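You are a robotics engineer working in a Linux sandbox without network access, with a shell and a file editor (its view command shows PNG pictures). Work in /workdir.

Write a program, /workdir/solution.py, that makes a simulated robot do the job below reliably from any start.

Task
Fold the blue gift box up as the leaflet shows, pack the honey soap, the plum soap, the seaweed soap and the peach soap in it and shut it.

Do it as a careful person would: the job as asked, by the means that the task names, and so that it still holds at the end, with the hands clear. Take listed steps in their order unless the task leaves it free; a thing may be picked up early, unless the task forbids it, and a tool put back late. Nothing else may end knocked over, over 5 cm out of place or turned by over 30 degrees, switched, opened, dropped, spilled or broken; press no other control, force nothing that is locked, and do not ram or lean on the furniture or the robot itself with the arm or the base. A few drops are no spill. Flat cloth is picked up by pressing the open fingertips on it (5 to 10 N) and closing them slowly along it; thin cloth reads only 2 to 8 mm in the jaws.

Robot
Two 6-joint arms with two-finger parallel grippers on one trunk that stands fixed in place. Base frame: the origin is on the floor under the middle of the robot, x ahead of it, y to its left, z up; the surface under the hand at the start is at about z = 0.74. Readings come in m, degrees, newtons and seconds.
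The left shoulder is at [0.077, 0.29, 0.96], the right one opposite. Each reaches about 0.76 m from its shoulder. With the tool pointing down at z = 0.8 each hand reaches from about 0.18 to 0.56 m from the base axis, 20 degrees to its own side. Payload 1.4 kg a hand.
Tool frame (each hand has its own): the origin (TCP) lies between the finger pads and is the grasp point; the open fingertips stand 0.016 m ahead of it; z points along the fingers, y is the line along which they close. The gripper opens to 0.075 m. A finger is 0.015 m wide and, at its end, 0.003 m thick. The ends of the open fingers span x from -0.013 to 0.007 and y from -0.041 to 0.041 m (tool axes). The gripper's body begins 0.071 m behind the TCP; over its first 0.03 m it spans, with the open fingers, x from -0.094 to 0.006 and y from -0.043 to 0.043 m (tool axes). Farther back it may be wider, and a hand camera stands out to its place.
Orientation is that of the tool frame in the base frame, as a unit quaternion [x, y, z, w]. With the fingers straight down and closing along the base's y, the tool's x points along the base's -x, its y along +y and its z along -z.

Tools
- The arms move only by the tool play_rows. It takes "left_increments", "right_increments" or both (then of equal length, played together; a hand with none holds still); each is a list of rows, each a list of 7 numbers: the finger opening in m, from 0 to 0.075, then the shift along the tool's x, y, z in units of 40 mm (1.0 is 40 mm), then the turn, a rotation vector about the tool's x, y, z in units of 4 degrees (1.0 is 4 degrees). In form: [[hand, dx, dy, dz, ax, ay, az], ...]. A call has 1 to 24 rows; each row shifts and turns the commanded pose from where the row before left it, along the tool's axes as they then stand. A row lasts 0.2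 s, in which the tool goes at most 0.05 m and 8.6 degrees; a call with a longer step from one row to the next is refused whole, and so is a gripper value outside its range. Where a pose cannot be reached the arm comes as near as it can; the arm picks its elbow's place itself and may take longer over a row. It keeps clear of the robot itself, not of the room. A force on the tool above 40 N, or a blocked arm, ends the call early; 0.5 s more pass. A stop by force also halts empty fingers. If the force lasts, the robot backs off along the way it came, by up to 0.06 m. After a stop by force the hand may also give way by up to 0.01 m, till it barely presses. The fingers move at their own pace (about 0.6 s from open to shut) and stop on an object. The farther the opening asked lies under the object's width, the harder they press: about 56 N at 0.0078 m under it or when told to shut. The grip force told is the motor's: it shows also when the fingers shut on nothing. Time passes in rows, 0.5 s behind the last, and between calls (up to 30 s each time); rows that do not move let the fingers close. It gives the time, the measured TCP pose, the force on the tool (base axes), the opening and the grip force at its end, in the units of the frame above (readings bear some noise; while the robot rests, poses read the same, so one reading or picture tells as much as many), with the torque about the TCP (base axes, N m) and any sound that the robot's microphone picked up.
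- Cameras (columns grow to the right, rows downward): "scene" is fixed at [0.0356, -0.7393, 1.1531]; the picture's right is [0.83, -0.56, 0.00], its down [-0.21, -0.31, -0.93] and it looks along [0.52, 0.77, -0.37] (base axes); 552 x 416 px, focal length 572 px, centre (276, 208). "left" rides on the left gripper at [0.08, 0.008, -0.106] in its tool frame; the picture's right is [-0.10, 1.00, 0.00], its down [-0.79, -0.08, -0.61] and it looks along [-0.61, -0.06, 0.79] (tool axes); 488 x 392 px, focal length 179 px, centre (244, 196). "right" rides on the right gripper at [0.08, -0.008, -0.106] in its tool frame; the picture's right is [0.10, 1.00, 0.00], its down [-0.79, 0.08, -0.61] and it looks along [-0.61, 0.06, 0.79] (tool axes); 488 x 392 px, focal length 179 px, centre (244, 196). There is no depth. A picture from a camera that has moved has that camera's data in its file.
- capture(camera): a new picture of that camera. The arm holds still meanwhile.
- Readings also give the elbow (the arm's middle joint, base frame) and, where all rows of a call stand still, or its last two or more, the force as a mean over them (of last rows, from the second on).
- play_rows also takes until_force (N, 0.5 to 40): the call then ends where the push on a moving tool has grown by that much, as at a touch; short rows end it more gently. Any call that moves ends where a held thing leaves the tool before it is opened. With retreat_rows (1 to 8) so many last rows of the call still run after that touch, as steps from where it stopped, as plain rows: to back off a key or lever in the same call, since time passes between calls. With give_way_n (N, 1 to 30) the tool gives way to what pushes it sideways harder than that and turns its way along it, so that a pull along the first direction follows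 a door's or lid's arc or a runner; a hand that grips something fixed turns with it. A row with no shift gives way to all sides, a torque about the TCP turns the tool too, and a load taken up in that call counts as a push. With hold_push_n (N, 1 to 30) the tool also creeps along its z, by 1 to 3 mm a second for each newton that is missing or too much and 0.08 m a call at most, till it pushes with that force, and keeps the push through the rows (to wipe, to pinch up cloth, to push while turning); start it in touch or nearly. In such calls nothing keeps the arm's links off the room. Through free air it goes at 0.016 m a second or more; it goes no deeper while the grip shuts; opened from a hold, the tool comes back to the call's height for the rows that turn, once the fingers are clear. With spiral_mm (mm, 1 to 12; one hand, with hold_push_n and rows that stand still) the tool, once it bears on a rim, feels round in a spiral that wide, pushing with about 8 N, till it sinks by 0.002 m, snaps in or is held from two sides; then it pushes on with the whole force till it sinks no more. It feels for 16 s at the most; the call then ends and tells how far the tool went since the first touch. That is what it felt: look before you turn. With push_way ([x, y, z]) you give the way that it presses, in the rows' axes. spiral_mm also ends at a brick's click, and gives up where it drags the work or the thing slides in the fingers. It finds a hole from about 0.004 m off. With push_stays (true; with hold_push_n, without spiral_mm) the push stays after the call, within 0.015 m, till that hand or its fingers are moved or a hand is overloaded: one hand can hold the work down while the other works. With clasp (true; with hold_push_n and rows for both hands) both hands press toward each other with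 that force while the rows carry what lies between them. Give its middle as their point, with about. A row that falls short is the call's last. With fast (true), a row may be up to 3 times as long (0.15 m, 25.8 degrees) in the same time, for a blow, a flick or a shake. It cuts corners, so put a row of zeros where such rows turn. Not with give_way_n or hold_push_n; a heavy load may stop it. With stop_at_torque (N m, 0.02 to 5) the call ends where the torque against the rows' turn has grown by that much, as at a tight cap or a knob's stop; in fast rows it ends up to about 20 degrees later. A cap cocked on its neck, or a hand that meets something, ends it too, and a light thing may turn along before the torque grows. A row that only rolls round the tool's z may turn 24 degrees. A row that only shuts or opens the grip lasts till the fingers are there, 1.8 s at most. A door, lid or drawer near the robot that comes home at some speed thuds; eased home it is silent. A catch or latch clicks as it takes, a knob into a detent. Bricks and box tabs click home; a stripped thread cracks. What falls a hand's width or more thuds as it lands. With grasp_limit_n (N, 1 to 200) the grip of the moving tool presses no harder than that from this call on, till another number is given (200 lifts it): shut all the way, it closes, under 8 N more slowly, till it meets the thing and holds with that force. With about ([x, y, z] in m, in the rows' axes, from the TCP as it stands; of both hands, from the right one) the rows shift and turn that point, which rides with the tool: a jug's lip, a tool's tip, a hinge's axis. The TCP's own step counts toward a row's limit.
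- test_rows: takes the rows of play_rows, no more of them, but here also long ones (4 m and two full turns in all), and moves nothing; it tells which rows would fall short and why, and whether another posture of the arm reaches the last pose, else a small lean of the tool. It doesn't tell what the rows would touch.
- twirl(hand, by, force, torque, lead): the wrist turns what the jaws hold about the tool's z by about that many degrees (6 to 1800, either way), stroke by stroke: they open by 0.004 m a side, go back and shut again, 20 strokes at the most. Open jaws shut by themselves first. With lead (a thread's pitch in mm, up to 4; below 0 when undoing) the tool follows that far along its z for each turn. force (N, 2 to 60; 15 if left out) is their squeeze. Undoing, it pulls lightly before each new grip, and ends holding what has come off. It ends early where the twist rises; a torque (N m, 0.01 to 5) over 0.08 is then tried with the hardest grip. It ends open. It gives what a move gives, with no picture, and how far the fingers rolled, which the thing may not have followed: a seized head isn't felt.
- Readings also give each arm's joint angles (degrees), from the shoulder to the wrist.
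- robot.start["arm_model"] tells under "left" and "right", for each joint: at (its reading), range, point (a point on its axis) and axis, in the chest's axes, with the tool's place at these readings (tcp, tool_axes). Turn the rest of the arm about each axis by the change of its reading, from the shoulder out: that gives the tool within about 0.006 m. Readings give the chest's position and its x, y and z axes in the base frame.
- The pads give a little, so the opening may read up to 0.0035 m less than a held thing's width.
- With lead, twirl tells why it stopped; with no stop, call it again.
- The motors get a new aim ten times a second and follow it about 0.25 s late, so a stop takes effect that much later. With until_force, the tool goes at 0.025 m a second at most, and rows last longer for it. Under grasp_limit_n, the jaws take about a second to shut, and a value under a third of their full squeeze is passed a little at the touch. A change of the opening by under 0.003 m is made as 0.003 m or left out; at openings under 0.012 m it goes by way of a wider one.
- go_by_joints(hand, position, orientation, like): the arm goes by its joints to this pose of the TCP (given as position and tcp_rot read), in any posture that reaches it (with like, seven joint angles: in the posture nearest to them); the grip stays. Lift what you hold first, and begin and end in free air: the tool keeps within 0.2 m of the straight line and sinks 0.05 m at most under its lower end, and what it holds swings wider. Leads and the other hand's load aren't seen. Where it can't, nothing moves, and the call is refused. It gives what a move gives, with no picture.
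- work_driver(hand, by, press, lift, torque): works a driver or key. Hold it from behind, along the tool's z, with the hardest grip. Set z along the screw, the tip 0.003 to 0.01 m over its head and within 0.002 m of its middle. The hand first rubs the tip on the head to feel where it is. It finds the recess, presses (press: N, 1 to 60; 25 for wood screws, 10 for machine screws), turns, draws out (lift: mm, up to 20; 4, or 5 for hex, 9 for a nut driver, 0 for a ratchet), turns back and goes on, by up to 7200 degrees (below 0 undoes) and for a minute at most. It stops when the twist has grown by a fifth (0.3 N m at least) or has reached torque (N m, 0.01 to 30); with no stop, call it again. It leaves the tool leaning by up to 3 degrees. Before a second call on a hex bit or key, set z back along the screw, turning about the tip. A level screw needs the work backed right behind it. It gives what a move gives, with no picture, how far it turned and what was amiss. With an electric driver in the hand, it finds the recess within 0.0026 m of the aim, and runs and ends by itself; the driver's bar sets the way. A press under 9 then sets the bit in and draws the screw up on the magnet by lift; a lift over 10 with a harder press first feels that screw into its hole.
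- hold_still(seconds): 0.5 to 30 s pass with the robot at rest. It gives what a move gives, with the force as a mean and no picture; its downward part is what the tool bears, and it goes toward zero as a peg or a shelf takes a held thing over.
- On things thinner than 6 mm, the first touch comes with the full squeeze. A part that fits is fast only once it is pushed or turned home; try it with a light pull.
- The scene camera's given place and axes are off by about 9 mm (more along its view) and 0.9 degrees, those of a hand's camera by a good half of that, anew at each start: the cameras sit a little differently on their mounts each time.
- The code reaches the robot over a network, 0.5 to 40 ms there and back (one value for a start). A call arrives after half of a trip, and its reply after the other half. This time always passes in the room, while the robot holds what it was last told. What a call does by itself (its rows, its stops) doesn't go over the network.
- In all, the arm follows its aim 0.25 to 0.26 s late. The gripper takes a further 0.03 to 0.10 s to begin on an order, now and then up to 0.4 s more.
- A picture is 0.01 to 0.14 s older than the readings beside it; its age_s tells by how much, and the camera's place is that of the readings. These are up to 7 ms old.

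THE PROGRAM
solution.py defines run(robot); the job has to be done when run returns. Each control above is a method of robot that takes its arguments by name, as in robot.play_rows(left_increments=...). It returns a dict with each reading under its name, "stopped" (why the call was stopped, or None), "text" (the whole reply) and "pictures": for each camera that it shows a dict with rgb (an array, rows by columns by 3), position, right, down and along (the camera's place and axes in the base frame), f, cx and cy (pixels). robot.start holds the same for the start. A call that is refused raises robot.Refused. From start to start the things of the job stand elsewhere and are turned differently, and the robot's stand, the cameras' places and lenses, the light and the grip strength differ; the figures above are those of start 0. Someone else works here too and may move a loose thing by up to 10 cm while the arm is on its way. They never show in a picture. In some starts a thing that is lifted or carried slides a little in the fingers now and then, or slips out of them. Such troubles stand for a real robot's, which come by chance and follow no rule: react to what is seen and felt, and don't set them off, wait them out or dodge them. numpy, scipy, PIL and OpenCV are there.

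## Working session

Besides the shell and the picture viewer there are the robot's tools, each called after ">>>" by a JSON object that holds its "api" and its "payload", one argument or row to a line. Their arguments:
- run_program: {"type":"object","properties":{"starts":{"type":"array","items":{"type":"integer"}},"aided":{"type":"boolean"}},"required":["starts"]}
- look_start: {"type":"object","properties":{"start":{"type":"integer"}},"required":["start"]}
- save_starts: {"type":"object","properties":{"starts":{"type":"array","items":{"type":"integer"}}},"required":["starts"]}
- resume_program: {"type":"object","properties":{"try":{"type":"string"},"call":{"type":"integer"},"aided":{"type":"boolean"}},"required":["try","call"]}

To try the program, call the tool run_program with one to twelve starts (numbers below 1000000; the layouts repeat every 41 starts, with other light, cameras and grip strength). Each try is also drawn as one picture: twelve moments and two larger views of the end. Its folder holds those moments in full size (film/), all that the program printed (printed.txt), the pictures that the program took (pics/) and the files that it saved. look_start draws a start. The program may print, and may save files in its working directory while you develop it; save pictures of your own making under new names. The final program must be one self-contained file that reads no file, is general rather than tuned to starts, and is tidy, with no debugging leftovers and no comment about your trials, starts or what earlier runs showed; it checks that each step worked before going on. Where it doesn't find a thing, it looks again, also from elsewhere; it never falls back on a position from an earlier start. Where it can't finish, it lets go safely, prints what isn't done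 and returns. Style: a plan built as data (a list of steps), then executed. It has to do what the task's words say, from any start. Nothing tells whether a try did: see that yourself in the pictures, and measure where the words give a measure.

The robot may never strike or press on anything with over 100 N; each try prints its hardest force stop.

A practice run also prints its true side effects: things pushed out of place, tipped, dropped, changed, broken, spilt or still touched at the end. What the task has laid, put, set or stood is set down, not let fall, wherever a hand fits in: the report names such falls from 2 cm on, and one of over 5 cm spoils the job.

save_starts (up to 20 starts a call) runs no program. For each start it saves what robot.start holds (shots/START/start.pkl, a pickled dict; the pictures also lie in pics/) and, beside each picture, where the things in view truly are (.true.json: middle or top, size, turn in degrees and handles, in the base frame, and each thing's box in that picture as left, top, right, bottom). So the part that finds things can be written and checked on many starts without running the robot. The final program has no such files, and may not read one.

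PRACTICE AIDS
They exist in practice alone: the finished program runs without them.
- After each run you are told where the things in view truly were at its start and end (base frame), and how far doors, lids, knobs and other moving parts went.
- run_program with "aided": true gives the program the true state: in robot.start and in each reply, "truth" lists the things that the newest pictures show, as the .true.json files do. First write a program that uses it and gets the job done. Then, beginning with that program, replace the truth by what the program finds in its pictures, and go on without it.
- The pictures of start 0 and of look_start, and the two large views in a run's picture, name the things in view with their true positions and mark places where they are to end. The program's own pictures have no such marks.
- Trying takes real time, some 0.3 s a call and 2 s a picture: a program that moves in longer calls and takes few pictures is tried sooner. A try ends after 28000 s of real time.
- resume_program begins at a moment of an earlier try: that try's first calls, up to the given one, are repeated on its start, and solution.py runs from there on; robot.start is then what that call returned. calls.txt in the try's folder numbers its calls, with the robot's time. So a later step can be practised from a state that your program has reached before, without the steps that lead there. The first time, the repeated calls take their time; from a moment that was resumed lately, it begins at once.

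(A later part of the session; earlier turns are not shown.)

```bash
cd /workdir; sed -n 1,330p dev/steps.py
```

```text
def lean(out=0, forward=0, yaw=0):
    """A left hand's turn: its body leans outward, its tip points forward, its slanted flank is turned inward."""
    return ry(-forward) @ rx(-out) @ rz(-yaw) @ DOWN


FORWARD, INWARD, UP = vec(1, 0, 0), vec(0, -1, 0), vec(0, 0, 1)
WORKPLACE = vec(0.385, 0, BOARD)
OPEN = 0.075


def sided(hand, origin, axes, p, R, grip=0.0, at=TIP, push=(0, 0, 0)):
    """A waypoint in that frame, given as for the left hand and mirrored for the right."""
    M = np.eye(3) if hand == 'left' else MIRROR
    return Way(origin + axes @ M @ p, axes @ M @ R @ M, grip, M @ at, axes @ M @ push)


def at_workplace(hand, p, R, grip=0.0):
    return sided(hand, WORKPLACE, np.eye(3), p, R, grip)


class Job:
    """The robot and what it knows of the box."""

    def __init__(self, robot):
        self.rig, self.sight = Rig(robot), Sight()
        self.far, self.slots = 0.0, [0.061, 0.0203, -0.0203, -0.061]

    def way(self, hand, *args, **named):
        """A waypoint in the box's frame."""
        return sided(hand, *self.sight.pose(), *args, **named)

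    def local(self, p):
        origin, axes = self.sight.pose()
        return (p - origin) @ axes

    def move(self, hand, ways, **options):
        self.rig.move({hand: ways}, **options)

    def view(self, camera):
        self.rig.last = {**self.rig.last, **self.rig.robot.capture(camera=camera)}
        view = View(self.rig, camera, self.rig.last['pictures'][camera])
        view.place(self.sight.errors[camera])
        view.mask_arms()
        return view

    def look(self, folds=(), moved=0.01):
        """Finds the box again. folds tells, for those that were worked, the angle to expect and the range to search."""
        sight, folds, views = self.sight, dict(folds), [self.view(camera) for camera in CAMERAS]
        doubt = np.r_[moved, moved, 300 * moved, [10 if fold in folds else 2 for fold in FOLDS]]
        for fold, (angle, *_) in folds.items():
            sight[fold] = angle
        sight.fit(views, doubt, (24, 16, 10, 6))
        for fold, (_, *limits) in folds.items():
            if limits:
                sight.scan(views, fold, [sight[fold], *range(*limits, 3)])
        sight.fit(views, doubt, (8, 6, 4, 3))
        expected, shown, _ = sight.support(views).sum(1)
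        if shown < 0.5 * expected:
            raise Trouble('the box is not where it was expected')
        return views

    def expect(self, fold, low, high):
        if not low <= self.sight[fold] <= high:
            raise Trouble('the %s stands at %.0f degrees' % (fold, self.sight[fold]))

    def pinch(self, hand, way, force, thickest=0.004):
        """Shuts the fingers and makes sure that card is between them."""
        self.move(hand, [way.but(grip=0)] * 6, grasp_limit_n=force)
        if not 0.0005 < self.rig.opening(hand) < thickest:
            raise Trouble('the %s hand missed the card' % hand)


# Getting ready
SURVEY = [((0.0, 0.15, 0.2), (10, 28, 0)), ((0.07, 0.12, 0.12), (25, 35, 45)), ((-0.01, 0.1, 0.1), (35, 10, 90)),
          ((0.05, 0.15, 0.13), (45, 30, 60)), ((0.0, 0.2, 0.1), (55, 12, 0)), ((0.0, 0.13, 0.13), (20, 50, 20)),
          ((0.04, 0.18, 0.09), (-3, 18, 30)), ((-0.02, 0.1, 0.08), (25, 0, 60))]


def survey(job):
    """Looks at the flat blank from many sides. That finds it, and tells the errors of the cameras and arms."""
    sight, doubt, views = job.sight, np.r_[0.02, 0.02, 5, [0.01] * len(FOLDS)], []
    for p, turn in SURVEY:
        job.rig.move({hand: at_workplace(hand, p, lean(*turn), OPEN) for hand in HANDS}, step=0.04)
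        views += [job.view(camera) for camera in (HANDS if views else CAMERAS)]
    for first in (3, 7, len(views)):
        sight.box[:3] = find_blank(views[:first])
        for count in (first, len(views)):
            sight.fit(views[:count], doubt, (24, 24, 16, 16, 10, 6, 4, 3, 3), calibrate=True)
        expected, shown, _ = sight.support(views).sum(1)
        if shown > 0.8 * expected + 200:
            break
    else:
        raise Trouble('the blank is not to be seen')
    for hand in HANDS:
        job.rig.arm[hand].errors = sight.errors[hand][6:]
        job.rig.sync(hand, OPEN)
    origin, axes = sight.pose()
    corners = origin + OUTLINE @ axes.T
    job.far = max(corners[:, 0].max(), np.median([board_end(view, corners.mean(0)) for view in views[:5]])) + 0.012


PIVOT, NEAREST = vec(0.046, 0, 0), 0.185


def course(job, flat=True):
    """The places (origin, yaw) that take the box to the workplace, clear of the robot and of what stands behind the board."""
    origin, axes = job.sight.pose()
    start, first, places = origin + axes @ PIVOT, wrap(job.sight.box[2]), []
    for part in np.linspace(0, 1, 3 + int(abs(first) / 9)):
        yaw = first * (1 - part)
        origin = start + part * (WORKPLACE + PIVOT - start) - rz(yaw) @ PIVOT
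        if part and flat:
            reach = OUTLINE @ rz(yaw)[0]
            origin[0] = min(max(origin[0], NEAREST - reach.min()), job.far - reach.max())
        places.append((origin, yaw))
    return places


def slide(job, flat=True):
    """Slides and turns the box to the workplace under two fingertips."""
    for attempt in range(9):
        places = course(job, flat)
        (origin, yaw), goal = places[0], places[-1][0]
        if max(abs(yaw) / 2, np.linalg.norm(goal - origin) / 0.006) < 1 + 0.12 * attempt:
            return
        places = [place for place in places if abs(place[1] - yaw) < 50]
        half = rz(-(yaw + places[-1][1]) / 2)
        spots = {h: PIVOT * flat + half @ (-0.022 * flat, 0.064 * SIDE[h], CARD) for h in HANDS}
        drag(job, places, spots, lean(27, 15, 45) if flat else lean(33, 5, 90))
        job.rig.move({h: job.rig.way[h].but(0.07 * UP + (0, 0.04 * SIDE[h], 0)) for h in HANDS})
        job.look()
    raise Trouble('the box would not slide into place')


def drag(job, places, spots, R):
    """Takes the box through these places by two spots of it, and draws on till it is seen at the last."""
    rig, down = job.rig, -5 * UP
    paths = {h: [at_workplace(h, vec(0, 0, 0), R).but(p=o + rz(a) @ spots[h]) for o, a in places] for h in HANDS}
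    rig.move({h: [p[0].but(0.08 * UP - 0.02 * p[0].R[:, 2]), p[0].but(0.015 * UP)] for h, p in paths.items()})
    rig.move({h: [p[0], p[0].but(push=down)] for h, p in paths.items()}, step=0.005)
    rig.move({h: [b.but(push=down + 2 * (b.p - a.p) / max(np.linalg.norm(b.p - a.p), 0.004)) for a, b in zip(p, p[1:])]
              for h, p in paths.items()}, step=0.012)
    job.sight.box[:3] = *places[-1][0][:2], places[-1][1]
    for _ in range(3):
        job.look(moved=0.02)
        origin, axes = job.sight.pose()
        short = {h: p[-1].p - origin - axes @ spots[h] for h, p in paths.items()}
        if max(map(np.linalg.norm, short.values())) < 0.004:
            break
        rig.move({h: rig.way[h].but(short[h]) for h in HANDS}, step=0.006)
    rests = {h: p[-1].but((rig.point(h) - p[-1].p) * (1, 1, 0)) for h, p in paths.items()}
    rig.move({h: [w.but(push=down), w, w.but(0.03 * UP)] for h, w in rests.items()})


def view_side(job, hand, shift=(0, 0, 0)):
    job.move(hand, at_workplace(hand, vec(0.02, 0.3, 0.17) + shift, lean(8, 24, 10), OPEN), step=0.04)
    return job.view(hand)


def needed_ground(job, flat):
    """The cells where no soap's middle may lie: where the blank will pass, and where the hands come low."""
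    taken = np.zeros(GROUND.shape[:2], np.uint8)
    places = course(job) if flat else [(job.sight.pose()[0], 0)]
    for origin, yaw in places:
        draw_blank(taken, GROUND[0, 0], origin, yaw)
    x, y = np.moveaxis(GROUND - places[-1][0], 2, 0)[:2]
    hands = (abs(x) < 0.07) & (abs(y) < 0.335) | (x < (0.23 if flat else 0)) & (abs(y) < 0.275)
    return hands | (cv2.distanceTransform(1 - taken, cv2.DIST_L2, 5) * CELL < 0.045)


def cell_of(p):
    return tuple(((p[:2] - GROUND[0, 0, :2]) / CELL).round().astype(int))


def soaps_beside(view, hand):
    soaps = {name: SoapFinder([view], name).lying(BOARD) for name in SOAPS}
    return {name: x for name, x in soaps.items() if x is not None and x[1] * SIDE[hand] > 0}


def make_room(job, hand, flat=True):
    """Sets the soaps aside that lie in the way on this hand's side."""
    needed = needed_ground(job, flat)
    for _ in range(5):
        view = view_side(job, hand)
        name = next((name for name, x in soaps_beside(view, hand).items() if needed[cell_of(x)]), None)
        if name is None:
            return
        set_aside(job, hand, name, view, needed)
    raise Trouble('the soaps could not be set aside')


def set_aside(job, hand, name, view, needed):
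    """Takes a soap to an even, free spot within easy reach."""
    soaps, (_, light, free), patch = soaps_beside(view, hand), view.ground(), np.ones((19, 19))
    uneven = np.clip(cv2.dilate(light, patch) - cv2.erode(light, patch) - 0.15, 0, 0.5)
    cost = np.linalg.norm(GROUND[..., :2] - (0.42, 0.3 * SIDE[hand]), axis=2) + 0.2 * uneven + 0.3 * (free < 0.99)
    cost += cv2.dilate(needed.astype(np.float32), np.ones((7, 7)))
    for other in soaps.keys() - {name}:
        cost += np.linalg.norm(GROUND[..., :2] - soaps[other][:2], axis=2) < 0.095
    spot = GROUND[np.unravel_index(cost.argmin(), cost.shape)]
    puts = [Way(spot + 0.004 * UP, rz(-yaw * SIDE[hand]) @ lean(0, tilt), at=PAD) for yaw in (0, 70) for tilt in (0, 15, 30, -15)]
    put = pick(job, hand, name, soaps[name], view, puts, (0, 180, 90, 270))
    if put:
        job.move(hand, put.but(0.06 * UP))
        set_down(job, hand, put.but((TABLE - BOARD) * UP), OPEN)


PAD = vec(-0.003, 0, 0.016)


def best_grip(job, hand, soap, puts, spins=(0, 180)):
    """Of the ways to take a soap and put it as in one of puts, the best: the arm's room, how to take and to put it."""
    def options():
        for put in puts:
            for spin in spins:
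                turn = wrap(soap[2] + spin - math.degrees(math.atan2(put.R[1, 1], put.R[0, 1])))
                take = Way(vec(*soap[:2], soap[3] + 0.004), rz(turn) @ put.R, OPEN, PAD)
                room = job.rig.margin(hand, [take.but(0.075 * UP), take, put.but(0.08 * UP), put])
                yield min(15, room) - 30 * take.R[2, 2] - 0.02 * abs(turn), room, take, put
    return max(options(), key=lambda option: option[0])[1:]


def pick(job, hand, name, soap, first, puts, spins=(0, 180)):
    """Takes a soap up. Returns the one of puts that suits the grip, or None if the soap is not in hand."""
    _, take, put = best_grip(job, hand, soap, puts, spins)
    job.move(hand, take.but(0.07 * UP))
    view = job.view(hand)
    seen = SoapFinder([view], name).lying(BOARD)
    if seen is None or np.linalg.norm(seen[:2] - soap[:2]) > 0.025 or abs(sin(seen[2] - soap[2])) > 0.4:
        return None
    both = SoapFinder([first, view], name)
    seen[3] = max((BOARD, TABLE), key=lambda floor: both.settle(vec(*seen[:3], floor))[0])
    seen = SoapFinder([view], name).settle(seen)[2]
    take = take.but(p=vec(*seen[:2], seen[3] + 0.004), R=rz(wrap(2 * (seen[2] - soap[2])) / 2) @ take.R)
    follow(job, hand, [take.but(0.035 * UP), take])
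    take = job.rig.way[hand]
    job.move(hand, [take.but(grip=0)] * 6, grasp_limit_n=15)
    job.move(hand, take.but(0.07 * UP, grip=0), step=0.015)
    return put if holds_soap(job, hand) else None


def holds_soap(job, hand):
    return 0.03 < job.rig.opening(hand) < 0.058


def set_down(job, hand, put, opening):
    job.move(hand, [put, put.but(push=-2 * UP)])
    rest = put.but((job.rig.point(hand) - put.p) * UP, grip=opening)
    job.move(hand, [rest] * 3 + [rest.but(0.08 * UP)])


# Folding
def press(job, hand, p, R, force=18, side=(0, 0)):
    spot = job.way(hand, (*p, CARD), R)
    job.move(hand, [spot.but(0.07 * UP - 0.04 * spot.R[:, 2]), spot.but(0.015 * UP)])
    job.move(hand, [spot, job.way(hand, (*p, CARD), R, push=(*side, -force))], step=0.005)


def back_off(job, hand, by=0.07, up=0.03):
    now = job.rig.way[hand].but(push=(0, 0, 0))
    job.move(hand, [now, now.but(up * UP - by * now.R[:, 2])], newton=6)


def bear(job, hand, force):
    job.move(hand, job.rig.way[hand].but(push=-force * UP), newton=5)


def park(job, *hands):
    """Takes hands aside, to where their cameras see the box."""
    job.rig.move({hand: at_workplace(hand, (0.05, 0.24, 0.16), lean(10, 20, 12)) for hand in hands})


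def follow(job, hand, ways, most=0.015, **options):
    """Goes from waypoint to waypoint and makes up for what the soft arm trails."""
    lead = vec(0, 0, 0)
    for way in ways:
        job.move(hand, way.but(lead), **options)
        lead += 0.8 * (way.p - job.rig.point(hand))
        lead *= most / max(most, np.linalg.norm(lead))


def swing(job, hand, crease, inward, angle, radius, R, along=0.0, across=0.0, grip=0.0, at=TIP, normal=UP):
    """The waypoint at a flap's face, pushing toward its crease (along) and onto its face (across)."""
    radial = -cos(angle) * inward + sin(angle) * normal
    tangent = sin(angle) * inward + cos(angle) * normal
    return job.way(hand, crease + radius * radial, R, grip, at, across * tangent - along * radial)


def stroke_edge(job, hand, crease, inward, radius, back, stages):
    """Presses the fingertips on a flap's edge and draws it up. Tells how many stages the edge stayed with them."""
    rig, R = job.rig, lean(back, 20)
    at = min((vec(x, y, 0.016) for x in (-0.003, 0.007) for y in (-0.003, 0.003)), key=lambda c: R @ c @ (UP - 0.5 * inward))

    def flat(gap, z, forward=0, down=0):
        return job.way(hand, crease - (radius + gap) * inward + z * UP, R, 0, at, forward * inward - down * UP)

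    def overshoot():
        way = rig.way[hand]
        return (rig.point(hand) - way.p) @ (job.way(hand, crease, R).p - way.p) / radius

    job.move(hand, [flat(0.025, 0.035), flat(0.015, 0.012)])
    job.move(hand, [flat(0.015, 0, 0, 5), flat(-0.01, -0.003, 1, 5), flat(0, 0, stages[0][0][1], 5)], step=0.006, newton=2)
    most, angle, held = overshoot() + 0.009, 0, 0
    for stage in stages:
        job.move(hand, [swing(job, hand, crease, inward, a, radius, R, force, 1, at=at) for a, force in stage], newton=2)
        angle = stage[-1][0]
        if overshoot() > most:
            break
        held += 1
    job.move(hand, [swing(job, hand, crease, inward, a, radius + d, R, at=at) for a, d in ((angle, 0.008), (max(angle - 15, 15), 0.03))], newton=4)
    return held


def pry(job, hand, flap, crease, radius):
    """Lifts a flat flap by friction on its edge, far enough to stay ajar."""
    lift = [[(a, 8) for a in range(2, 21, 2)], [(a, 8) for a in range(23, 45, 3)]]
    widen = [[(a, min(6, 8 - a / 10)) for a in range(3, 70, 4)]]
    for back in (-5, -1, 3, -8, 8, -3, 12, 1) * 2:
        lifted = stroke_edge(job, hand, crease, INWARD, radius, back, lift)
        if lifted:
            stroke_edge(job, hand, crease, INWARD, radius, 18, widen)
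        job.move(hand, job.way(hand, crease - (radius + 0.025) * INWARD + 0.06 * UP, lean(15, 20)))
        job.look({flap: (25 if lifted else 0, 0, 70)}, moved=0.004)
        if job.sight[flap] > 17:
            return
    raise Trouble('the %s would not lift' % flap)
```

```bash
cd /workdir; sed -n 331,780p dev/steps.py
```

```text
def pry_side(job, hand):
    park(job, hand)
    press(job, OTHER[hand], (0.0, 0.0), lean(38, 0, 30), 20, side=(0, -4))
    pry(job, hand, hand + ' inner', vec(0, 0.1606, 0), 0.06)
    back_off(job, OTHER[hand])
    park(job, OTHER[hand])


def pry_wing(job):
    job.move('right', job.way('right', (0.12, 0.2, 0.1), lean(0, 20)))
    press(job, 'left', (0.18, 0.03), lean(38, 20, 20), 20, side=(0, -4))
    pry(job, 'right', 'right wing', vec(0.188, 0.0878, 0), 0.048)
    back_off(job, 'left')


def raise_back(job):
    """Takes the lifted wing between the fingers and swings lid and back wall up by it, so that they stay ajar."""
    hand, hinge = 'right', DEPTH * FORWARD
    R = rx(-50) @ lean(0, np.interp(job.sight.box[0], (0.34, 0.39), (2, 11)))

    def hold(angle=0, grip=0.0, y=0.103, z=0.013):
        p = hinge + ry(-angle) @ (0.116, y, z)
        return job.way(hand, p, ry(-0.9 * angle) @ R, grip, vec(0.002, grip / 2, 0.016))

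    press(job, 'left', (-0.01, 0.06), lean(38, 5, 30))
    job.move(hand, [hold(0, 0.05, y, z) for y, z in ((0.2, 0.07), (0.185, 0.012), (0.17, 0.005))])
    job.move(hand, [hold(0, 0.05, 0.125, 0.004)] + [hold(0, grip) for grip in (0.05, 0.04, 0.03, 0.02, 0.01)], step=0.012)
    job.pinch(hand, hold(), 30)
    job.move(hand, [hold(angle) for angle in (*range(10, 71, 10), 55, 40, 26)], turn=6)
    job.move(hand, [hold(26, 0.025)] * 3 + [hold(26, 0.025, 0.165, 0.06)])
    park(job, hand)
    job.look({'back': (24, 0, 50), 'lid': (0, -15, 30), 'right wing': (30, 0, 90)})
    job.expect('back', 14, 45)


def pinch_front(job):
    """Pressing the raised back wall down tips the front up. It is taken there and bent, so that it stays ajar."""
    hand, tilt, R = 'right', job.sight['back'], lean(22, 12, 10)
    out, pitch = (np.interp(job.sight.box[0], (0.335, 0.38), ends) for ends in ((35, 20), (24, 38)))

    def hold(tilt, angle, grip, back=0.0, down=0):
        crease = vec(DEPTH - 2 * DEPTH * cos(tilt), 0.066, 2 * DEPTH * sin(tilt))
        p = crease + (0.04 + back) * vec(-cos(angle), 0, sin(angle))
        return job.way(hand, p, lean(out, min(pitch, 90 - angle), 90), grip, vec(0, 0, 0), -down * UP)

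    back_off(job, 'left', 0.05)
    job.move('left', [job.way('left', (0.1, 0.05, 0.1), R), job.way('left', (0.125, 0.03, 0.07), R)])
    job.move('left', [swing(job, 'left', vec(DEPTH, 0.03, 0), -FORWARD, a, 0.075, R) for a in (tilt + 11, 15, 2)]
             + [job.way('left', (0.131, 0.03, CARD), R, push=-14 * UP)], step=0.008)
    job.move(hand, [job.way(hand, (-0.06, 0.15, 0.15), lean(out, 15, 70), 0.07), hold(tilt, 62, 0.07, 0.055),
                    hold(tilt, 52, 0.07, 0.02), hold(tilt, 52, 0.07)], step=0.02)
    job.pinch(hand, hold(tilt, 52, 0), 60)
    back_off(job, 'left', 0.05, 0.08)
    job.move(hand, [hold(tilt / 2, 70, 0), hold(0, 92, 0, down=3), hold(0, 55, 0, down=3)], step=0.008, turn=5)
    job.look({'front': (55,), 'back': (tilt, 0, 50), 'lid': (job.sight['lid'],)}, moved=0.015)
    press(job, 'left', (-0.03, 0.07), lean(30, 20, 90), 20)
    now = job.rig.way[hand].but(grip=0.03)
    job.move(hand, [now] * 3 + [hold(0, 60, 0.03, 0.07), job.way(hand, (-0.02, 0.2, 0.13), lean(25, 10, 65))])
    job.look({'front': (45, 0, 90)}, moved=0.005)
    job.expect('front', 28, 70)


def fold_back(job):
    hand = 'right'

    def arc(points, force, step=0.012):
        job.move(hand, [swing(job, hand, vec(DEPTH, 0.072, 0), -FORWARD, a, r, lean(50, np.interp(a, (10, 70), (5, -6))), 0, force)
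                        for a, r in points], step=step)

    job.move(hand, [job.way(hand, p, lean(50, 5)) for p in ((0.11, 0.2, 0.09), (0.135, 0.17, 0.015), (0.135, 0.13, 0.012))])
    arc(((20, 0.08), (40, 0.078), (60, 0.076), (80, 0.07), (95, 0.06), (110, 0.052), (122, 0.048), (135, 0.046)), 3)
    arc([(a, 0.05) for a in (120, 108)], 0)
    bear(job, 'left', 2)
    arc([(a, 0.055) for a in range(95, 49, -15)], 0)
    job.move(hand, job.way(hand, (0.1, 0.2, 0.07), lean(50, 0)))
    back_off(job, 'left', 0.06, 0.03)
    park(job, *HANDS)
    job.look({'back': (70, 20, 100), 'lid': (-8, -15, 50), 'front': (job.sight['front'], 20, 90), 'right wing': (job.sight['right wing'], 0, 90)})
    job.expect('back', 50, 95)


def fold_front(job):
    hand, crease = 'right', vec(-DEPTH, 0.05, 0)

    def edge(a):
        return job.way(hand, crease + 0.06 * vec(-cos(a), 0, sin(a)) + vec(-0.003, 0, -0.014), lean(27, 13, 90), push=1.5 * FORWARD)

    def face(a, force=0):
        return swing(job, hand, crease, FORWARD, a, 0.048, lean(27, np.interp(a, (90, 130), (13, 8)), 90), 0, force)

    park(job, hand)
    press(job, 'left', (0.04, 0.064), lean(33, 5, 90), 20)
    job.move(hand, [job.way(hand, p, lean(27, 13, 90)) for p in ((-0.11, 0.1, 0.1), (-0.128, 0.05, 0.07), (-0.125, 0.05, 0.018))])
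    job.move(hand, [edge(a) for a in (35, 55, 70)] + [face(a, 3) for a in (85, 100, 115, 130)] + [face(145, 6), face(160, 14)], step=0.012)
    job.move(hand, face(172, 24), step=0.012)
    job.move(hand, [face(a) for a in (150, 130, 115)], step=0.012, newton=5)
    bear(job, 'left', 3)
    job.move(hand, [face(a) for a in range(100, 69, -15)], step=0.012)
    job.move(hand, [job.way(hand, p, lean(27, 13, 90)) for p in ((-0.085, 0.05, 0.05), (-0.1, 0.09, 0.09))])
    back_off(job, 'left', 0.04, 0.07)
    park(job, *HANDS)
    job.look({'front': (90, 40, 120), 'left front ear': (-39, -70, 20), 'right front ear': (-39, -70, 20), 'back': (job.sight['back'],)})
    job.expect('front', 78, 105)


def wall_axes(wall, angle):
    """A long wall's crease, the way up it, and its inward normal."""
    s = 1 if wall == 'back' else -1
    return s * DEPTH * FORWARD, s * cos(angle) * FORWARD + sin(angle) * UP, -s * sin(angle) * FORWARD + cos(angle) * UP


def on_front(job, hand, angle, grip=0.0, back=0.0, force=0):
    crease, up, _ = wall_axes('front', angle)
    R = lean(42, 90 - angle, 90)
    return job.way(hand, crease - 0.054 * INWARD + 0.044 * up - back * R[:, 2], R, grip, vec(0, 0, 0), -force * up)


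def hold_front(job, hand):
    angle = job.sight['front']
    job.move(hand, [on_front(job, hand, angle, 0.035, back) for back in (0.09, 0.05)])
    job.move(hand, on_front(job, hand, angle, 0.035), step=0.012)
    job.pinch(hand, on_front(job, hand, angle), 15)
    job.move(hand, on_front(job, hand, angle, force=8))


def release(job, hand):
    now = job.rig.way[hand].but(push=(0, 0, 0))
    job.move(hand, [now] + [now.but(grip=0.025)] * 2, newton=6)
    back_off(job, hand, 0.06, 0.02)
    park(job, hand)
    job.look()


EAR_LEANS = {'front': ((30, 90, 170), (32, 32, 30), (23, 10, -6), (90, 90, 90)),
             'back': ((0, 60, 120, 170), (51, 48, 30, 28), (-3, 17, 25, 30), (0, 10, 30, 35))}


def fold_ear(job, hand, wall):
    holder, ear = OTHER[hand], '%s %s ear' % (hand, wall)
    rest, (knots, *turns) = job.sight[wall], EAR_LEANS[wall]

    def slant(a):
        return np.interp(a, (-30, -8), (89, 77)) if wall == 'front' else np.interp(a, (100, 176), (rest, 42))

    def at(a, force=0):
        crease, up, normal = wall_axes(wall, slant(a))
        crease = crease - 0.0935 * INWARD + np.interp(a, (-50, 0), (0.034, 0.026)) * up
        radius = 0.031 / cos(a) if a < 30 else 0.036
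        return swing(job, hand, crease, INWARD, a, radius, lean(*(np.interp(a, knots, t) for t in turns)), 0, force, normal=normal)

    first = -58 if wall == 'front' else -27
    start = at(first)
    above = 0.055 * UP if wall == 'front' else -0.05 * start.R[:, 2]
    job.move(hand, [start.but(above + 0.02 * UP), start.but(above), start])
    sweep = [a for a in (-45, -30, -19, -8, *range(15, 136, 20)) if a > first]
    ways = {hand: [at(a, 1) for a in sweep]}
    if wall == 'front':
        ways[holder] = [on_front(job, holder, slant(a), force=8) for a in sweep]
    job.rig.move(ways, step=0.01)
    job.move(hand, [at(a, 1.4) for a in (150, 165, 176)], step=0.01)
    job.move(hand, [at(a) for a in range(150, 74, -15)], step=0.015)
    back_off(job, hand, 0.06, 0.05)
    if wall == 'front':
        job.move(holder, on_front(job, holder, 90, force=8), turn=5)
    park(job, hand)
    job.look({wall: (89,) if wall == 'front' else (min(rest, 50), 20, 90), 'lid': (job.sight['lid'],), ear: (90, -60, 130)})
    job.expect(ear, 72, 125)


def lid_hinge(wall):
    return vec(DEPTH + WALL * cos(wall), 0, WALL * sin(wall))


def hold_ear(job, hand):
    """Takes a back ear and draws the back wall upright by it."""
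    rest = job.sight['back']

    def at(wall, grip=0.0, back=0.0, push=(0, 0, 0), out=0):
        crease, up, normal = wall_axes('back', wall)
        R = lean(out, wall - rest - 3 + 250 * back)
        return job.way(hand, crease - 0.0935 * INWARD + 0.04 * up + 0.034 * normal - back * R[:, 2], R, grip, vec(0, 0, 0), push)

    job.move(hand, [at(rest, 0.035, back) for back in (0.08, 0.045)])
    job.move(hand, at(rest, 0.035), step=0.012)
    job.pinch(hand, at(rest), 45)
    job.move(hand, [at(a, push=(-1, 0, -2)) for a in np.linspace(rest, 92, 6)] + [at(92, push=(-1, 0, -13), out=-3)], step=0.008, turn=5)
    job.look({'back': (90, 40, 110), 'lid': (job.sight['lid'],), hand + ' back ear': (90,)})
    job.expect('back', 82, 102)


def flatten_wing(job, hand):
    rest, wing = job.sight['back'] + job.sight['lid'], hand + ' wing'

    def at(a, lid, force=0):
        slope, normal = vec(cos(lid), 0, sin(lid)), vec(-sin(lid), 0, cos(lid))
        R = lean(np.interp(a, (-50, 0), (42, 35)), np.interp(a, (-50, 0), (35, 25)), 60)
        return swing(job, hand, lid_hinge(90) - 0.0878 * INWARD + 0.064 * slope, INWARD, a, 0.032, R, 0, -force, normal=normal)

    start = at(job.sight[wing] + 45, rest)
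    job.move(hand, [start.but(-0.05 * start.R[:, 2] + 0.02 * UP), start])
    job.move(hand, [at(job.sight[wing], rest), at(0, rest - 8, 0.5), at(-25, rest - 16, 0.5), at(-48, rest - 24, 0.5)], step=0.01)
    job.move(hand, [at(-20, rest - 12), at(20, rest)], step=0.015)
    park(job, hand)
    job.look({'lid': (job.sight['lid'], -15, 40), wing: (-15, -50, 70)})
    job.expect(wing, -50, 8)


def roll_side(job, hand):
    """Lifts a side wall from below, and curls its inner wall over the ears with the opening fingers."""
    crease, R = vec(-0.012, WIDTH, 0), lean(52, 10)

    def jaws(fold, part=1.0):
        low, pitch, x = (np.interp(fold, (50, 120), v) for v in ((0.044, 0.026), (25, 36), (-0.012, 0.005)))
        y, z = 0.004 + 0.042 * sin(fold), 0.062 + 0.042 * cos(fold) - low
        grip = part * math.hypot(y, z)
        return job.way(hand, (x, WIDTH + 0.002, low), lean(math.degrees(math.atan2(z, y)), pitch), grip,
                       vec(0.002, grip / 2, 0.016), INWARD - np.interp(fold, (50, 90), (0, 2)) * UP)

    job.move(hand, [job.way(hand, (-0.012, y, z), R) for y, z in ((0.2, 0.12), (0.24, 0.09), (0.24, 0.02), (0.235, 0.009))], step=0.02)
    job.move(hand, [job.way(hand, (-0.012, y, 0.008), R, push=1.5 * INWARD) for y in (0.19, 0.15)]
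             + [swing(job, hand, crease, INWARD, a, 0.044, lean(np.interp(a, (20, 80), (52, 70)), 10 + a / 6), 0, 1.3)
                for a in (15, 35, 55, 75, 86)], step=0.012)
    job.move(hand, [jaws(28, part) for part in np.linspace(0.1, 1, 8)], grasp_limit_n=45)
    job.move(hand, [jaws(a) for a in range(32, 113, 4)])
    job.look({hand + ' outer': (88,), hand + ' top': (17,), hand + ' inner': (108,)}, moved=0.005)


def on_ridge(job, hand, out, force, grip, gap=0.003, lift=0.0):
    """The palm on a side wall's ridge, that far from the outer finger."""
    return job.way(hand, (-0.026, WIDTH - 0.0025, 0.064 + lift), rx(-out) @ lean(0, 47), grip, vec(0.007, grip / 2 - gap, -0.06),
                   force * (sin(max(out, 0) / 2) * INWARD - UP))


def meet_ridge(job, hand):
    job.move(hand, [on_ridge(job, hand, 24, force, 0.052, 0.026, lift) for force, lift in ((0, 0.006), (5, 0))], step=0.005, turn=4)


def seat_side(job, hand):
    """Bears on the wall's ridge, closes the wall, and eases its foot over the slots till the tabs click."""
    def palm(*args):
        return on_ridge(job, hand, *args)

    job.rig.clicks = 0
    job.move(hand, [palm(24 - k, 22, 0.052 - 0.003 * k, 0.026) for k in range(7)], grasp_limit_n=25)
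    job.move(hand, [palm(18, 0, 0.034, 0.026, 0.004), palm(8, 0, 0.024, 0.011, 0.005), palm(0, 0, 0.013, 0.006, 0.005)]
             + [palm(0, 0, 0, 0, 0.005)] * 4, newton=5, turn=4)
    for force in (23, 26, 20, 28, 23, 28):
        job.move(hand, [palm(0, 3, 0.012), palm(0, force, 0.012)])
        for out in (-6, -10, -14, -9, -4, 2):
            job.move(hand, palm(out, force, 0.012), turn=0.5)
            if job.rig.clicks >= 2:
                job.move(hand, [palm(out, 3, 0.012), palm(0, 3, 0.012)], newton=5, turn=4)
                for fold in ('outer', 'top', 'inner', 'front ear', 'back ear'):
                    job.sight[hand + ' ' + fold] = 90
                return
        job.move(hand, [palm(0, 0, 0.012, 0.003, 0.003)] + [palm(0, 0, 0, 0, 0.003)] * 3, newton=5)
    raise Trouble('the %s wall did not click' % hand)


def hold_side(job, hand):
    job.move(hand, [on_ridge(job, hand, 0, force, 0, 0) for force in (3, 3, 3, 12)], grasp_limit_n=20, newton=5)


# Packing
def find_soap(job, name):
    """Looks along both sides till the soap shows. Returns the hand for it, where it lies and the view."""
    hands = HANDS if list(SOAPS).index(name) % 2 == 0 else HANDS[::-1]
    for shift in ((0, 0, 0), (0.06, 0.08, 0), (-0.06, 0.03, 0.03)):
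        for hand in hands:
            view = view_side(job, hand, shift)
            soap = SoapFinder([view], name).lying(BOARD)
            if soap is not None and soap[1] * SIDE[hand] > 0:
                return hand, soap, view
    raise Trouble('the %s soap is not to be seen' % name)


def pack(job, name):
    for _ in range(6):
        hand, soap, view = find_soap(job, name)
        slot = (max if hand == 'left' else min)(job.slots)
        puts = [job.way(hand, (0.001, slot * SIDE[hand], CARD + 0.004), lean(out, 0, 90), at=PAD) for out in (5, 15, 25, -5, -15)]
        if best_grip(job, hand, soap, puts)[0] < 4:
            set_aside(job, hand, name, view, needed_ground(job, False))
            continue
        put = pick(job, hand, name, soap, view, puts)
        if put and stow(job, hand, name, put, vec(0.001, slot, CARD + 0.009)):
            job.slots.remove(slot)
            return
    raise Trouble('the %s soap could not be packed' % name)


def stow(job, hand, name, put, goal):
    """Carries a soap over the box's side, sees how it sits in the fingers and sets its middle down at goal."""
    gates = [job.way(hand, (x, y, 0.09), lean(10, 0, 75), at=PAD) for x, y in ((-0.01, 0.25), (-0.015, 0.12))]
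    job.move(hand, [*gates, put.but(0.075 * UP)], step=0.025)
    if not holds_soap(job, hand):
        job.move(hand, gates[::-1])
        return False
    view = job.look(moved=0.005)[CAMERAS.index(hand)]
    origin, axes = job.sight.pose()
    p, R = job.rig.pose(hand)[:2]

    def held(x):
        return p + R @ (x[0], 0, x[1]), R @ ry(x[2]) @ put.R.T @ axes

    _, quality, x = SoapFinder([view], name).refine(held, PAD[[0, 2, 1]] - (0, 0.005, 0), (0.003, 0.003, 6))
    middle = vec(x[0], 0, x[1]) if quality > 0.3 else PAD - (0, 0, 0.005)
    put = Way(origin + axes @ goal, axes @ ry(-4) @ axes.T @ put.R, at=middle)
    follow(job, hand, [put.but(0.05 * UP), put.but(0.024 * UP)])
    set_down(job, hand, job.rig.way[hand].but(-0.024 * UP), 0.064)
    job.move(hand, [gate.but(grip=0.064) for gate in gates[::-1]])
    return True


# Shutting
def lid_axes(lid):
    """The lid's crease, the way up the lid and its inward normal."""
    return vec(DEPTH, 0, WALL), vec(-sin(lid), 0, cos(lid)), vec(-cos(lid), 0, -sin(lid))


def on_tuck(job, hand, lid, tuck, grip=0.0, back=0.0, force=0):
    crease, up, _ = lid_axes(lid)
    along = lid_axes(lid + tuck)[1]
    z, x = cos(32) * INWARD - sin(32) * along, -sin(32) * INWARD - cos(32) * along
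    p = crease + 0.11 * up + 0.017 * along - 0.066 * INWARD + back * -INWARD
    return job.way(hand, p, np.array([x, np.cross(z, x), z]).T, grip, push=-force * up)


def hold_tuck(job, hand):
    park(job, *HANDS)
    job.look({'lid': (job.sight['lid'], -15, 40), 'tuck': (job.sight['tuck'],)})
    lid = job.sight['lid'] + 6
    job.move(hand, [on_tuck(job, hand, lid, 0, 0.07, back) for back in (0.08, 0.04)])
    job.move(hand, on_tuck(job, hand, lid, 0, 0.07), step=0.015)
    job.pinch(hand, on_tuck(job, hand, lid, 0), 40)
    job.move(hand, [on_tuck(job, hand, lid, 0, force=4), on_tuck(job, hand, 8, 0, force=4), on_tuck(job, hand, 8, 0, force=6)], turn=5)
    job.look({'lid': (8, -15, 40), 'tuck': (0,)})


def fold_tuck(job, hand):
    job.move(hand, [on_tuck(job, hand, lid, a, force=5) for lid, a in ((2, 20), (-4, 40), (-10, 60), (-14, 80), (-15, 98))])
    job.move(hand, [on_tuck(job, hand, lid, a, force=3) for lid, a in ((-8, 75), (4, 50))])
    job.sight['tuck'] = 45


def fold_wing(job, hand):
    crease, up, normal = lid_axes(job.sight['lid'])

    def edge(a, radius):
        return radius * (sin(a) * normal - cos(a) * INWARD)

    def at(a, force=0, gap=0.0):
        reach = edge(a, 0.031) if a > 45 else edge(a, 0.046) - edge(45, 0.015)
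        onto = edge(max(a, 45) + 90, 1)
        R = rz(-np.interp(a, (45, 110, 170), (45, 68, 55))) @ lean(0, np.interp(a, (45, 110), (58, 70)))
        return job.way(hand, crease + 0.054 * up - 0.0878 * INWARD + reach - (0.004 + gap) * onto, R, push=force * onto)

    start = at(-14, gap=0.008)
    aside = start.but(sideways(job, hand, 0.035))
    job.move(hand, [aside.but(-0.06 * start.R[:, 2]), aside, start], step=0.02)
    job.move(hand, [at(a, 1.2 * (a > 0)) for a in (-5, 10, 25, 45, 60)] + [at(a, 1.6) for a in (80, 100, 120, 140)], step=0.01)
    job.move(hand, [at(160, 2), at(176, 3)], step=0.01)
    job.move(hand, [at(a) for a in (150, 125, 100, 75)] + [at(60, gap=0.02)], step=0.015)
    back_off(job, hand, 0.06, 0.02)
    job.look({'lid': (job.sight['lid'],), hand + ' wing': (89, -30, 120)})
    job.expect(hand + ' wing', 81, 110)


def sideways(job, hand, by):
    return job.sight.pose()[1] @ (0, SIDE[hand] * by, 0)


def free_tuck(job, hand):
    now = job.rig.way[hand].but(push=(0, 0, 0))
    job.move(hand, [now] + [now.but(grip=0.04)] * 3 + [now.but(sideways(job, hand, 0.08), grip=0.04)], newton=6)


def shut_lid(job, hand):
    """The front finger folds the tuck, the jaws take lid and tuck as a wedge and lead it in, the rear finger presses home."""
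    park(job, *HANDS)
    job.look({'lid': (0, -15, 40), 'tuck': (45, 0, 100)})
    job.expect('tuck', 28, 100)
    rest, wedge = job.sight['lid'], 0.041

    def astride(lid, tuck, grip, down=0.0, press=0.0):
        crease, up, normal = lid_axes(lid)
        _, along, inward = lid_axes(lid + tuck)
        p = crease + 0.11 * up + 0.036 * along - CARD * inward - 0.015 * INWARD
        return job.way(hand, p, lean(28, max(2, lid - 28), 90), grip, vec(0.002, -grip / 2, 0.016), press * normal - down * up)

    def on_top(lid, pitch, grip, press=0.0, lift=0.0):
        crease, up, normal = lid_axes(lid)
        p = crease + 0.076 * up - CARD * normal - 0.015 * INWARD + lift * UP
        return job.way(hand, p, lean(28, pitch, 90), grip, vec(0.002, grip / 2, 0.016), press * normal)

    start = astride(rest, 30, 0.05)
    job.move(hand, [start.but(sideways(job, hand, 0.13) + (-0.02, 0, 0.02)), start], grasp_limit_n=200)
    follow(job, hand, [astride(*a) for a in ((rest, 55, 0.05, 0.5), (rest + 2, 78, 0.05, 2), (8, 100, 0.05, 2.8),
                                             (17, 110, 0.047, 2.8, 0.6), (25, 114, 0.044, 2.8, 0.8), (28, 115, wedge, 2.8, 0.9))], step=0.01)
    follow(job, hand, [astride(lid, 115, wedge, down, 1) for lid, down in ((33, 2), (40, 1.2))], step=0.006)
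    follow(job, hand, [astride(lid, 115, wedge, 0.8, 1) for lid in (48, 56)], step=0.006)
    follow(job, hand, [astride(lid, 115, wedge, 0.6, 1) for lid in (63, 70)], step=0.005)
    job.move(hand, [on_top(71, pitch, grip, 2) for pitch, grip in ((32, wedge), (22, 0.045), (12, 0.05), (8, 0.06))], step=0.005, turn=4)
    job.move(hand, [on_top(80, 8, 0.06, 2), on_top(90, 14, 0.06, 3), on_top(90, 14, 0.06, 5)], step=0.005)
    job.move(hand, [on_top(90, 14, 0.06), on_top(90, 14, 0.06, lift=0.08)], step=0.01)
    park(job, hand)
    job.look({'lid': (88, 0, 93), 'tuck': (90,)})
    job.expect('lid', 83, 97)


PLAN = [
    ('find the blank', survey),
    ('make room on the left', make_room, 'left'),
    ('make room on the right', make_room, 'right'),
    ('slide the blank into place', slide),
    ('lift the right inner wall', pry_side, 'right'),
    ('lift the left inner wall', pry_side, 'left'),
    ('lift the right wing', pry_wing),
    ('lift the back wall', raise_back),
    ('lift the front wall', pinch_front),
    ('fold the back wall up', fold_back),
    ('slide the box into place', slide, False),
    ('fold the front wall up', fold_front),
    ('hold the front wall', hold_front, 'left'),
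    ('fold the right front ear in', fold_ear, 'right', 'front'),
    ('fold the right back ear in', fold_ear, 'right', 'back'),
    ('change hands', hold_front, 'right'),
    ('let go', release, 'left'),
    ('fold the left front ear in', fold_ear, 'left', 'front'),
    ('fold the left back ear in', fold_ear, 'left', 'back'),
    ('hold the back wall upright', hold_ear, 'left'),
    ('let go', release, 'right'),
    ('flatten the right wing', flatten_wing, 'right'),
    ('roll the right wall', roll_side, 'right'),
    ('bear on the right wall', meet_ridge, 'right'),
    ('lock the right wall', seat_side, 'right'),
    ('hold the right wall', hold_side, 'right'),
    ('let go', release, 'left'),
    ('roll the left wall', roll_side, 'left'),
    ('bear on the left wall', meet_ridge, 'left'),
    ('let go', release, 'right'),
    ('lock the left wall', seat_side, 'left'),
    ('let go', release, 'left'),
    *(('pack the %s soap' % name, pack, name) for name in SOAPS),
    ('hold the tuck', hold_tuck, 'right'),
    ('fold the left wing', fold_wing, 'left'),
    ('let go', free_tuck, 'right'),
    ('hold the tuck', hold_tuck, 'left'),
    ('fold the right wing', fold_wing, 'right'),
    ('fold the tuck', fold_tuck, 'left'),
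```

```bash
cd /workdir; tail -n 5 dev/steps.py; cat dev/model.py dev/devtail.py dev/mk.py; cat dev/L
```

```text
    ('fold the right wing', fold_wing, 'right'),
    ('fold the tuck', fold_tuck, 'left'),
    ('let go', free_tuck, 'left'),
    ('shut the lid', shut_lid, 'right'),
]

# The box. Its frame: origin under the middle of the base, x toward the lid, y along the creases of the long walls.
CARD = 0.002
DEPTH, WIDTH, WALL = 0.056, 0.096, 0.06
MIRROR = np.diag([1.0, -1.0, 1.0])
EAR = [(0.057, 0.0935), (0.057, 0.142), (0.062, 0.147), (0.098, 0.147), (0.114, 0.116), (0.115, 0.0935)]


def both_sides(half):
    return half + [(x, -y) for x, y in reversed(half)]


def make_panels():
    """name: (parent, a point of its crease, the way from the crease into the panel, outline), all as the blank lies flat."""
    panels = {
        'base': (None, (0, 0), (1, 0), both_sides([(-0.056, 0.096), (0.056, 0.096)])),
        'front': ('base', (-0.056, 0), (-1, 0), both_sides([(-0.1156, 0.0935), (-0.056, 0.0935)])),
        'back': ('base', (0.056, 0), (1, 0), both_sides([(0.056, 0.0935), (0.116, 0.0935)])),
        'lid': ('back', (0.116, 0), (1, 0), both_sides([(0.116, 0.0878), (0.2257, 0.0878)])),
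        'tuck': ('lid', (0.2257, 0), (1, 0), both_sides([(0.2257, 0.0805), (0.259, 0.0805), (0.273, 0.0745), (0.279, 0.0605)])),
    }
    for side, s in SIDE.items():
        for name, parent, y, outline in (
                ('outer', 'base', 0.096, [(-0.056, 0.096), (-0.056, 0.156), (0.056, 0.156), (0.056, 0.096)]),
                ('top', side + ' outer', 0.156, [(-0.056, 0.156), (-0.056, 0.1606), (0.056, 0.1606), (0.056, 0.156)]),
                ('inner', side + ' top', 0.1606, [(-0.053, 0.1606), (-0.053, 0.2195), (0.053, 0.2195), (0.053, 0.1606)]),
                ('front ear', 'front', 0.0935, [(-x, y) for x, y in EAR]),
                ('back ear', 'back', 0.0935, EAR),
                ('wing', 'lid', 0.0878, [(0.117, 0.0878), (0.122, 0.101), (0.13, 0.114), (0.145, 0.129), (0.165, 0.141), (0.2, 0.141), (0.2235, 0.0878)])):
            panels[side + ' ' + name] = (parent, (0, s * y), (0, s), [(a, s * b) for a, b in outline])
    return panels


PANELS = make_panels()


def panel_frames(folds):
    """Where each panel stands in the box's frame, as (R, t), with the creases folded by these angles."""
    frames = {}
    for name, (parent, crease, outward, _) in PANELS.items():
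        if parent is None:
            frames[name] = np.eye(3), np.zeros(3)
            continue
        R, t = frames[parent]
        point, turn = vec(*crease, CARD / 2), rot((outward[1], -outward[0], 0), folds.get(name, 0))
        frames[name] = R @ turn, t + R @ (point - turn @ point)
    return frames



# ---------------------------------------------------------------- development only
import builtins, pickle, base64, traceback, sys, time
np.set_printoptions(precision=4, suppress=True, linewidth=200)
_LOG = open('log.txt', 'w')
def print(*a, **k): builtins.print(*a, file=_LOG, flush=True)
def fold_name(k): return k.replace(' wall top', ' top').replace(' wall', '').replace('lid wing', 'wing').replace('lid tuck', 'tuck').replace('tuck flap', 'tuck')
def short(k): return {'back': 'B', 'front': 'F', 'lid': 'L', 'tuck': 'T'}.get(k) or ''.join(w[0] for w in k.split())
class Proxy:
    def __init__(s, r, n): s._r = r; s.n = n; s.start = r.start; s.Refused = r.Refused; s.T = {}; s.note(r.start)
    def note(s, rep):
        for t in rep.get('truth', []) or []: s.T[fold_name(t['name'].replace('blue gift ', '').replace('box ', ''))] = {**t, 'n': s.n}
        for l in rep['text'].split('\n'):
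            if not l.startswith(('t:', 'left_', 'right_', 'chest', 'taken', 'left joints allow', 'right joints allow', 'every row')): print('   NOTE', s.n, l[:150])
    def __getattr__(s, k):
        def call(**a):
            rep = getattr(s._r, k)(**a); s.n += 1; s.note(rep); return rep
        return call
def truth_folds(r, fresh=3): return {k: t['now'] for k, t in r.T.items() if 'now' in t and t['n'] > r.n - fresh}
def plain(o):
    if isinstance(o, Way): return ('Way', plain(vars(o)))
    if isinstance(o, dict): return {k: plain(v) for k, v in o.items()}
    if isinstance(o, np.ndarray): return ('arr', o.tolist())
    if isinstance(o, (list, tuple)): return (type(o).__name__, [plain(v) for v in o])
    if isinstance(o, np.generic): return o.item()
    return o
def unplain(o):
    if isinstance(o, dict): return {k: unplain(v) for k, v in o.items()}
    if isinstance(o, tuple): return Way(**unplain(o[1])) if o[0] == 'Way' else np.array(o[1]) if o[0] == 'arr' else {'list': list, 'tuple': tuple}[o[0]](unplain(v) for v in o[1])
    return o
def caller():
    f = sys._getframe(2)
    while f.f_code.co_name in ('move', 'arc', 'clicked', '<genexpr>', 'pinch', 'logged_move', 'logged_look'): f = f.f_back
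    return '%s:%d' % (f.f_code.co_name, f.f_lineno)
def readings(rep): return {a: b for a, b in rep.items() if a not in ('pictures', 'truth', 'arm_model', 'text')}
def instrument(job, r):
    rig, move, look, view = job.rig, job.rig.move, job.look, job.view; rec = dict(views={}, looks=[], model=r.start['arm_model'])
    def save(): pickle.dump(plain(rec), open('looks.pkl', 'wb'))
    def logged_move(ways, **k):
        n = max(len(w) if isinstance(w, list) else 1 for w in ways.values())
        if job.k in WATCH and SPLIT and n > 1 and not all(isinstance(w, list) and w[0] is w[-1] for w in ways.values()):
            for i in range(n): logged_move({h: w[min(i, len(w) - 1)] if isinstance(w, list) else w for h, w in ways.items()}, **k)
            return
        try: move(ways, **k)
        finally:
            who, seen = caller(), ''
            if job.k in WATCH and r.T:
                old = truth_folds(r, 999); cams = (CAM or 'scene').split(','); [r.capture(camera=c) for c in cams]; b = r.T['box']
                seen = ' '.join('%s=%.1f' % (short(a), v) for a, v in truth_folds(r, len(cams)).items() if abs(v - old.get(a, 0)) > 0.7) + ' box %s %s %s' % (b['centre'][:2], b['yaw'] + 90, b['tilt'] or '')
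            print('  m#%d' % r.n, who, *['%s %s e%s F%s g%.1f/%.0f' % (h[0], (job.local(rig.way[h].p) * 1000).round().astype(int), ((rig.point(h) - rig.way[h].p) * 1000).round().astype(int), rig.push(h).round().astype(int), rig.opening(h) * 1000, rig.last[h + '_gripper_force']) for h in ways], seen)
    def logged_view(camera):
        v = view(camera); pic = rig.last['pictures'][camera]; cv2.imwrite('v%d.png' % r.n, pic['rgb'][..., ::-1], [cv2.IMWRITE_PNG_COMPRESSION, 1])
        rec['views'][r.n] = dict(camera=camera, last=readings(rig.last), pic={k: x for k, x in pic.items() if k != 'rgb'}, errors=dict(job.sight.errors), T=dict(r.T), k=job.k); return v
    def logged_look(folds=(), **k):
        S = job.sight; before = S.box.copy(); t0 = time.process_time(); views = None
        try: views = look(folds, **k); return views
        finally:
            T = truth_folds(r); rec['looks'].append(dict(n=r.n, k=job.k, who=caller(), before=before, after=S.box.copy(), folds=dict(folds), options=k, truth=T, box=r.T.get('box'))); save()
            bad = {a: v for a, v in T.items() if a in FOLDS and abs(S[a] - v) > 5}; e = ''
            if r.T:
                b = r.T['box']; d = S.box[:3] - (*b['centre'][:2], b['yaw'] + 90); d[2] = wrap(d[2]); e = '%s%s' % ((d * (1000, 1000, 1)).round(1), ' TILT %s' % b['tilt'] if b['tilt'] else '')
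            c = S.support(views).sum(1) if views else (1, 0)
            print('  L#%d t%.0f' % (r.n, rig.last['t']), caller(), '(%.0f %.0f %.1f)' % (*S.box[:2] * 1000, wrap(S.box[2])), e, 'q%.2f/%d' % (c[1] / max(c[0], 1), c[0]), *['%s=%.0f' % (short(a), S[a]) for a in dict(folds)], *['!%s %.0f/%.0f' % (short(a), S[a], v) for a, v in bad.items()])
            if HELP:
                for a, v in bad.items():
                    if abs(S[a] - v) > 9: S[a] = v
    rig.move, job.look, job.view = logged_move, logged_look, logged_view
    return save
def run(robot):
    st = unplain(pickle.loads(base64.b64decode(STATE))) if STATE else None
    r = Proxy(robot, st['n'] if st else 0)
    if st: r.start = {**st['last'], 'arm_model': st['model'], 'pictures': {}}; r.T = st['T']
    job = Job(r); g = job.rig; states = {}; first = 0
    if st:
        g.told, g.way, g.q = st['rig']; g.wanted = {h: (*g.told[h], float(g.way[h].grip)) for h in HANDS}; vars(job).update(st['job']); vars(job.sight).update(st['sight']); first = [p[0] for p in PLAN].index(st['name']) if FIRST is None and [p[0] for p in PLAN].count(st['name']) == 1 else st['k'] if FIRST is None else FIRST
        for h in HANDS: g.arm[h].errors = job.sight.errors[h][6:]
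    save = instrument(job, r)
    for k, (name, action, *args) in enumerate(PLAN + [('end', None)]):
        if k < first: continue
        job.k = k
        states[k] = plain(dict(n=r.n, k=k, name=name, last={**readings(g.last), 'text': ''}, model=r.start['arm_model'], T=r.T, rig=(g.told, g.way, g.q), sight=vars(job.sight), job={a: b for a, b in vars(job).items() if a not in ('rig', 'sight', 'look', 'view')}))
        pickle.dump(states, open('states.pkl', 'wb')); save()
        if k >= STOP or action is None: print('DONE', k, 't%.0f' % g.last['t']); break
        print('STEP', k, name, '#%d' % r.n)
        try: action(job, *args)
        except Exception as e:
            print('FAILED', repr(e), ''.join(traceback.format_exc().splitlines(True)[1:-1]) if not isinstance(e, Trouble) else [(f.name, f.lineno) for f in traceback.extract_tb(e.__traceback__)[1:-1]][:2])
            if not isinstance(e, Trouble): return
            for c in CAMERAS: job.view(c)
            print('  END', ' '.join('%s=%.0f' % (short(a), v) for a, v in truth_folds(r).items() if abs(v) > 1), r.T and [r.T['box'][a] for a in ('centre', 'yaw', 'tilt')]); save(); return
        if action is survey: print('  far %.3f' % job.far, *[job.sight.errors[h][6:].round(1) for h in HANDS])
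        if action is pack and r.T:
            t, b = r.T[args[0] + ' soap'], r.T['box']; print('  soap', ((vec(*t['centre']) - vec(*b['centre'][:2], BOARD)) @ rz(b['yaw'] + 90) * 1000).round(), wrap(2 * (t['yaw'] - b['yaw'] - 90)) / 2, t['tilt'])
"""mk.py [try step] [stop=N] [first=N] [watch=a,b|a-b] [help=0]: builds the development solution.py"""
import sys, glob, pickle, base64, os
a = [x for x in sys.argv[1:] if '=' not in x]; kw = dict(x.split('=') for x in sys.argv[1:] if '=' in x)
state = ''
if a:
    d = sorted(glob.glob('/workdir/runs/*'))[-1] if a[0] == 'last' else sorted(glob.glob('/workdir/runs/%s*' % a[0]))[0]
    st = pickle.load(open(d + '/states.pkl', 'rb'))[int(a[1])]; state = base64.b64encode(pickle.dumps(st)).decode()
    print('resume', os.path.basename(d), 'call', st['n'])
parts = kw.get('parts', 'core,model,vision,steps').split(',')
watch = [k for w in kw.get('watch', '').split(',') if w for k in range(int(w.split('-')[0]), int(w.split('-')[-1]) + 1)]
src = ''.join(open('/workdir/dev/%s.py' % p).read() for p in parts + ['devtail']) + '\nSTATE = %r\nSTOP = %s\nFIRST = %s\nWATCH = %s\nHELP = %s\nSPLIT = %s\nCAM = %r\n' % (state, kw.get('stop', 99), kw.get('first'), watch, kw.get('help', 1), kw.get('split', 0), kw.get('cam'))
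compile(src, 's', 'exec'); open('/workdir/solution.py', 'w').write(src)
#!/bin/bash
# L run [pattern to drop]: the log without the moves; L run a b: all lines of steps a..b
for d in /workdir/runs/$1*; do echo "== $(basename $d)"
if [ -z "$2" ]; then grep -v '^  m#' $d/log.txt | cut -c1-170
else awk -v a=$2 -v b=${3:-$2} '/^STEP/{k=$2} k>=a&&k<=b' $d/log.txt | cut -c1-190; fi; done
```

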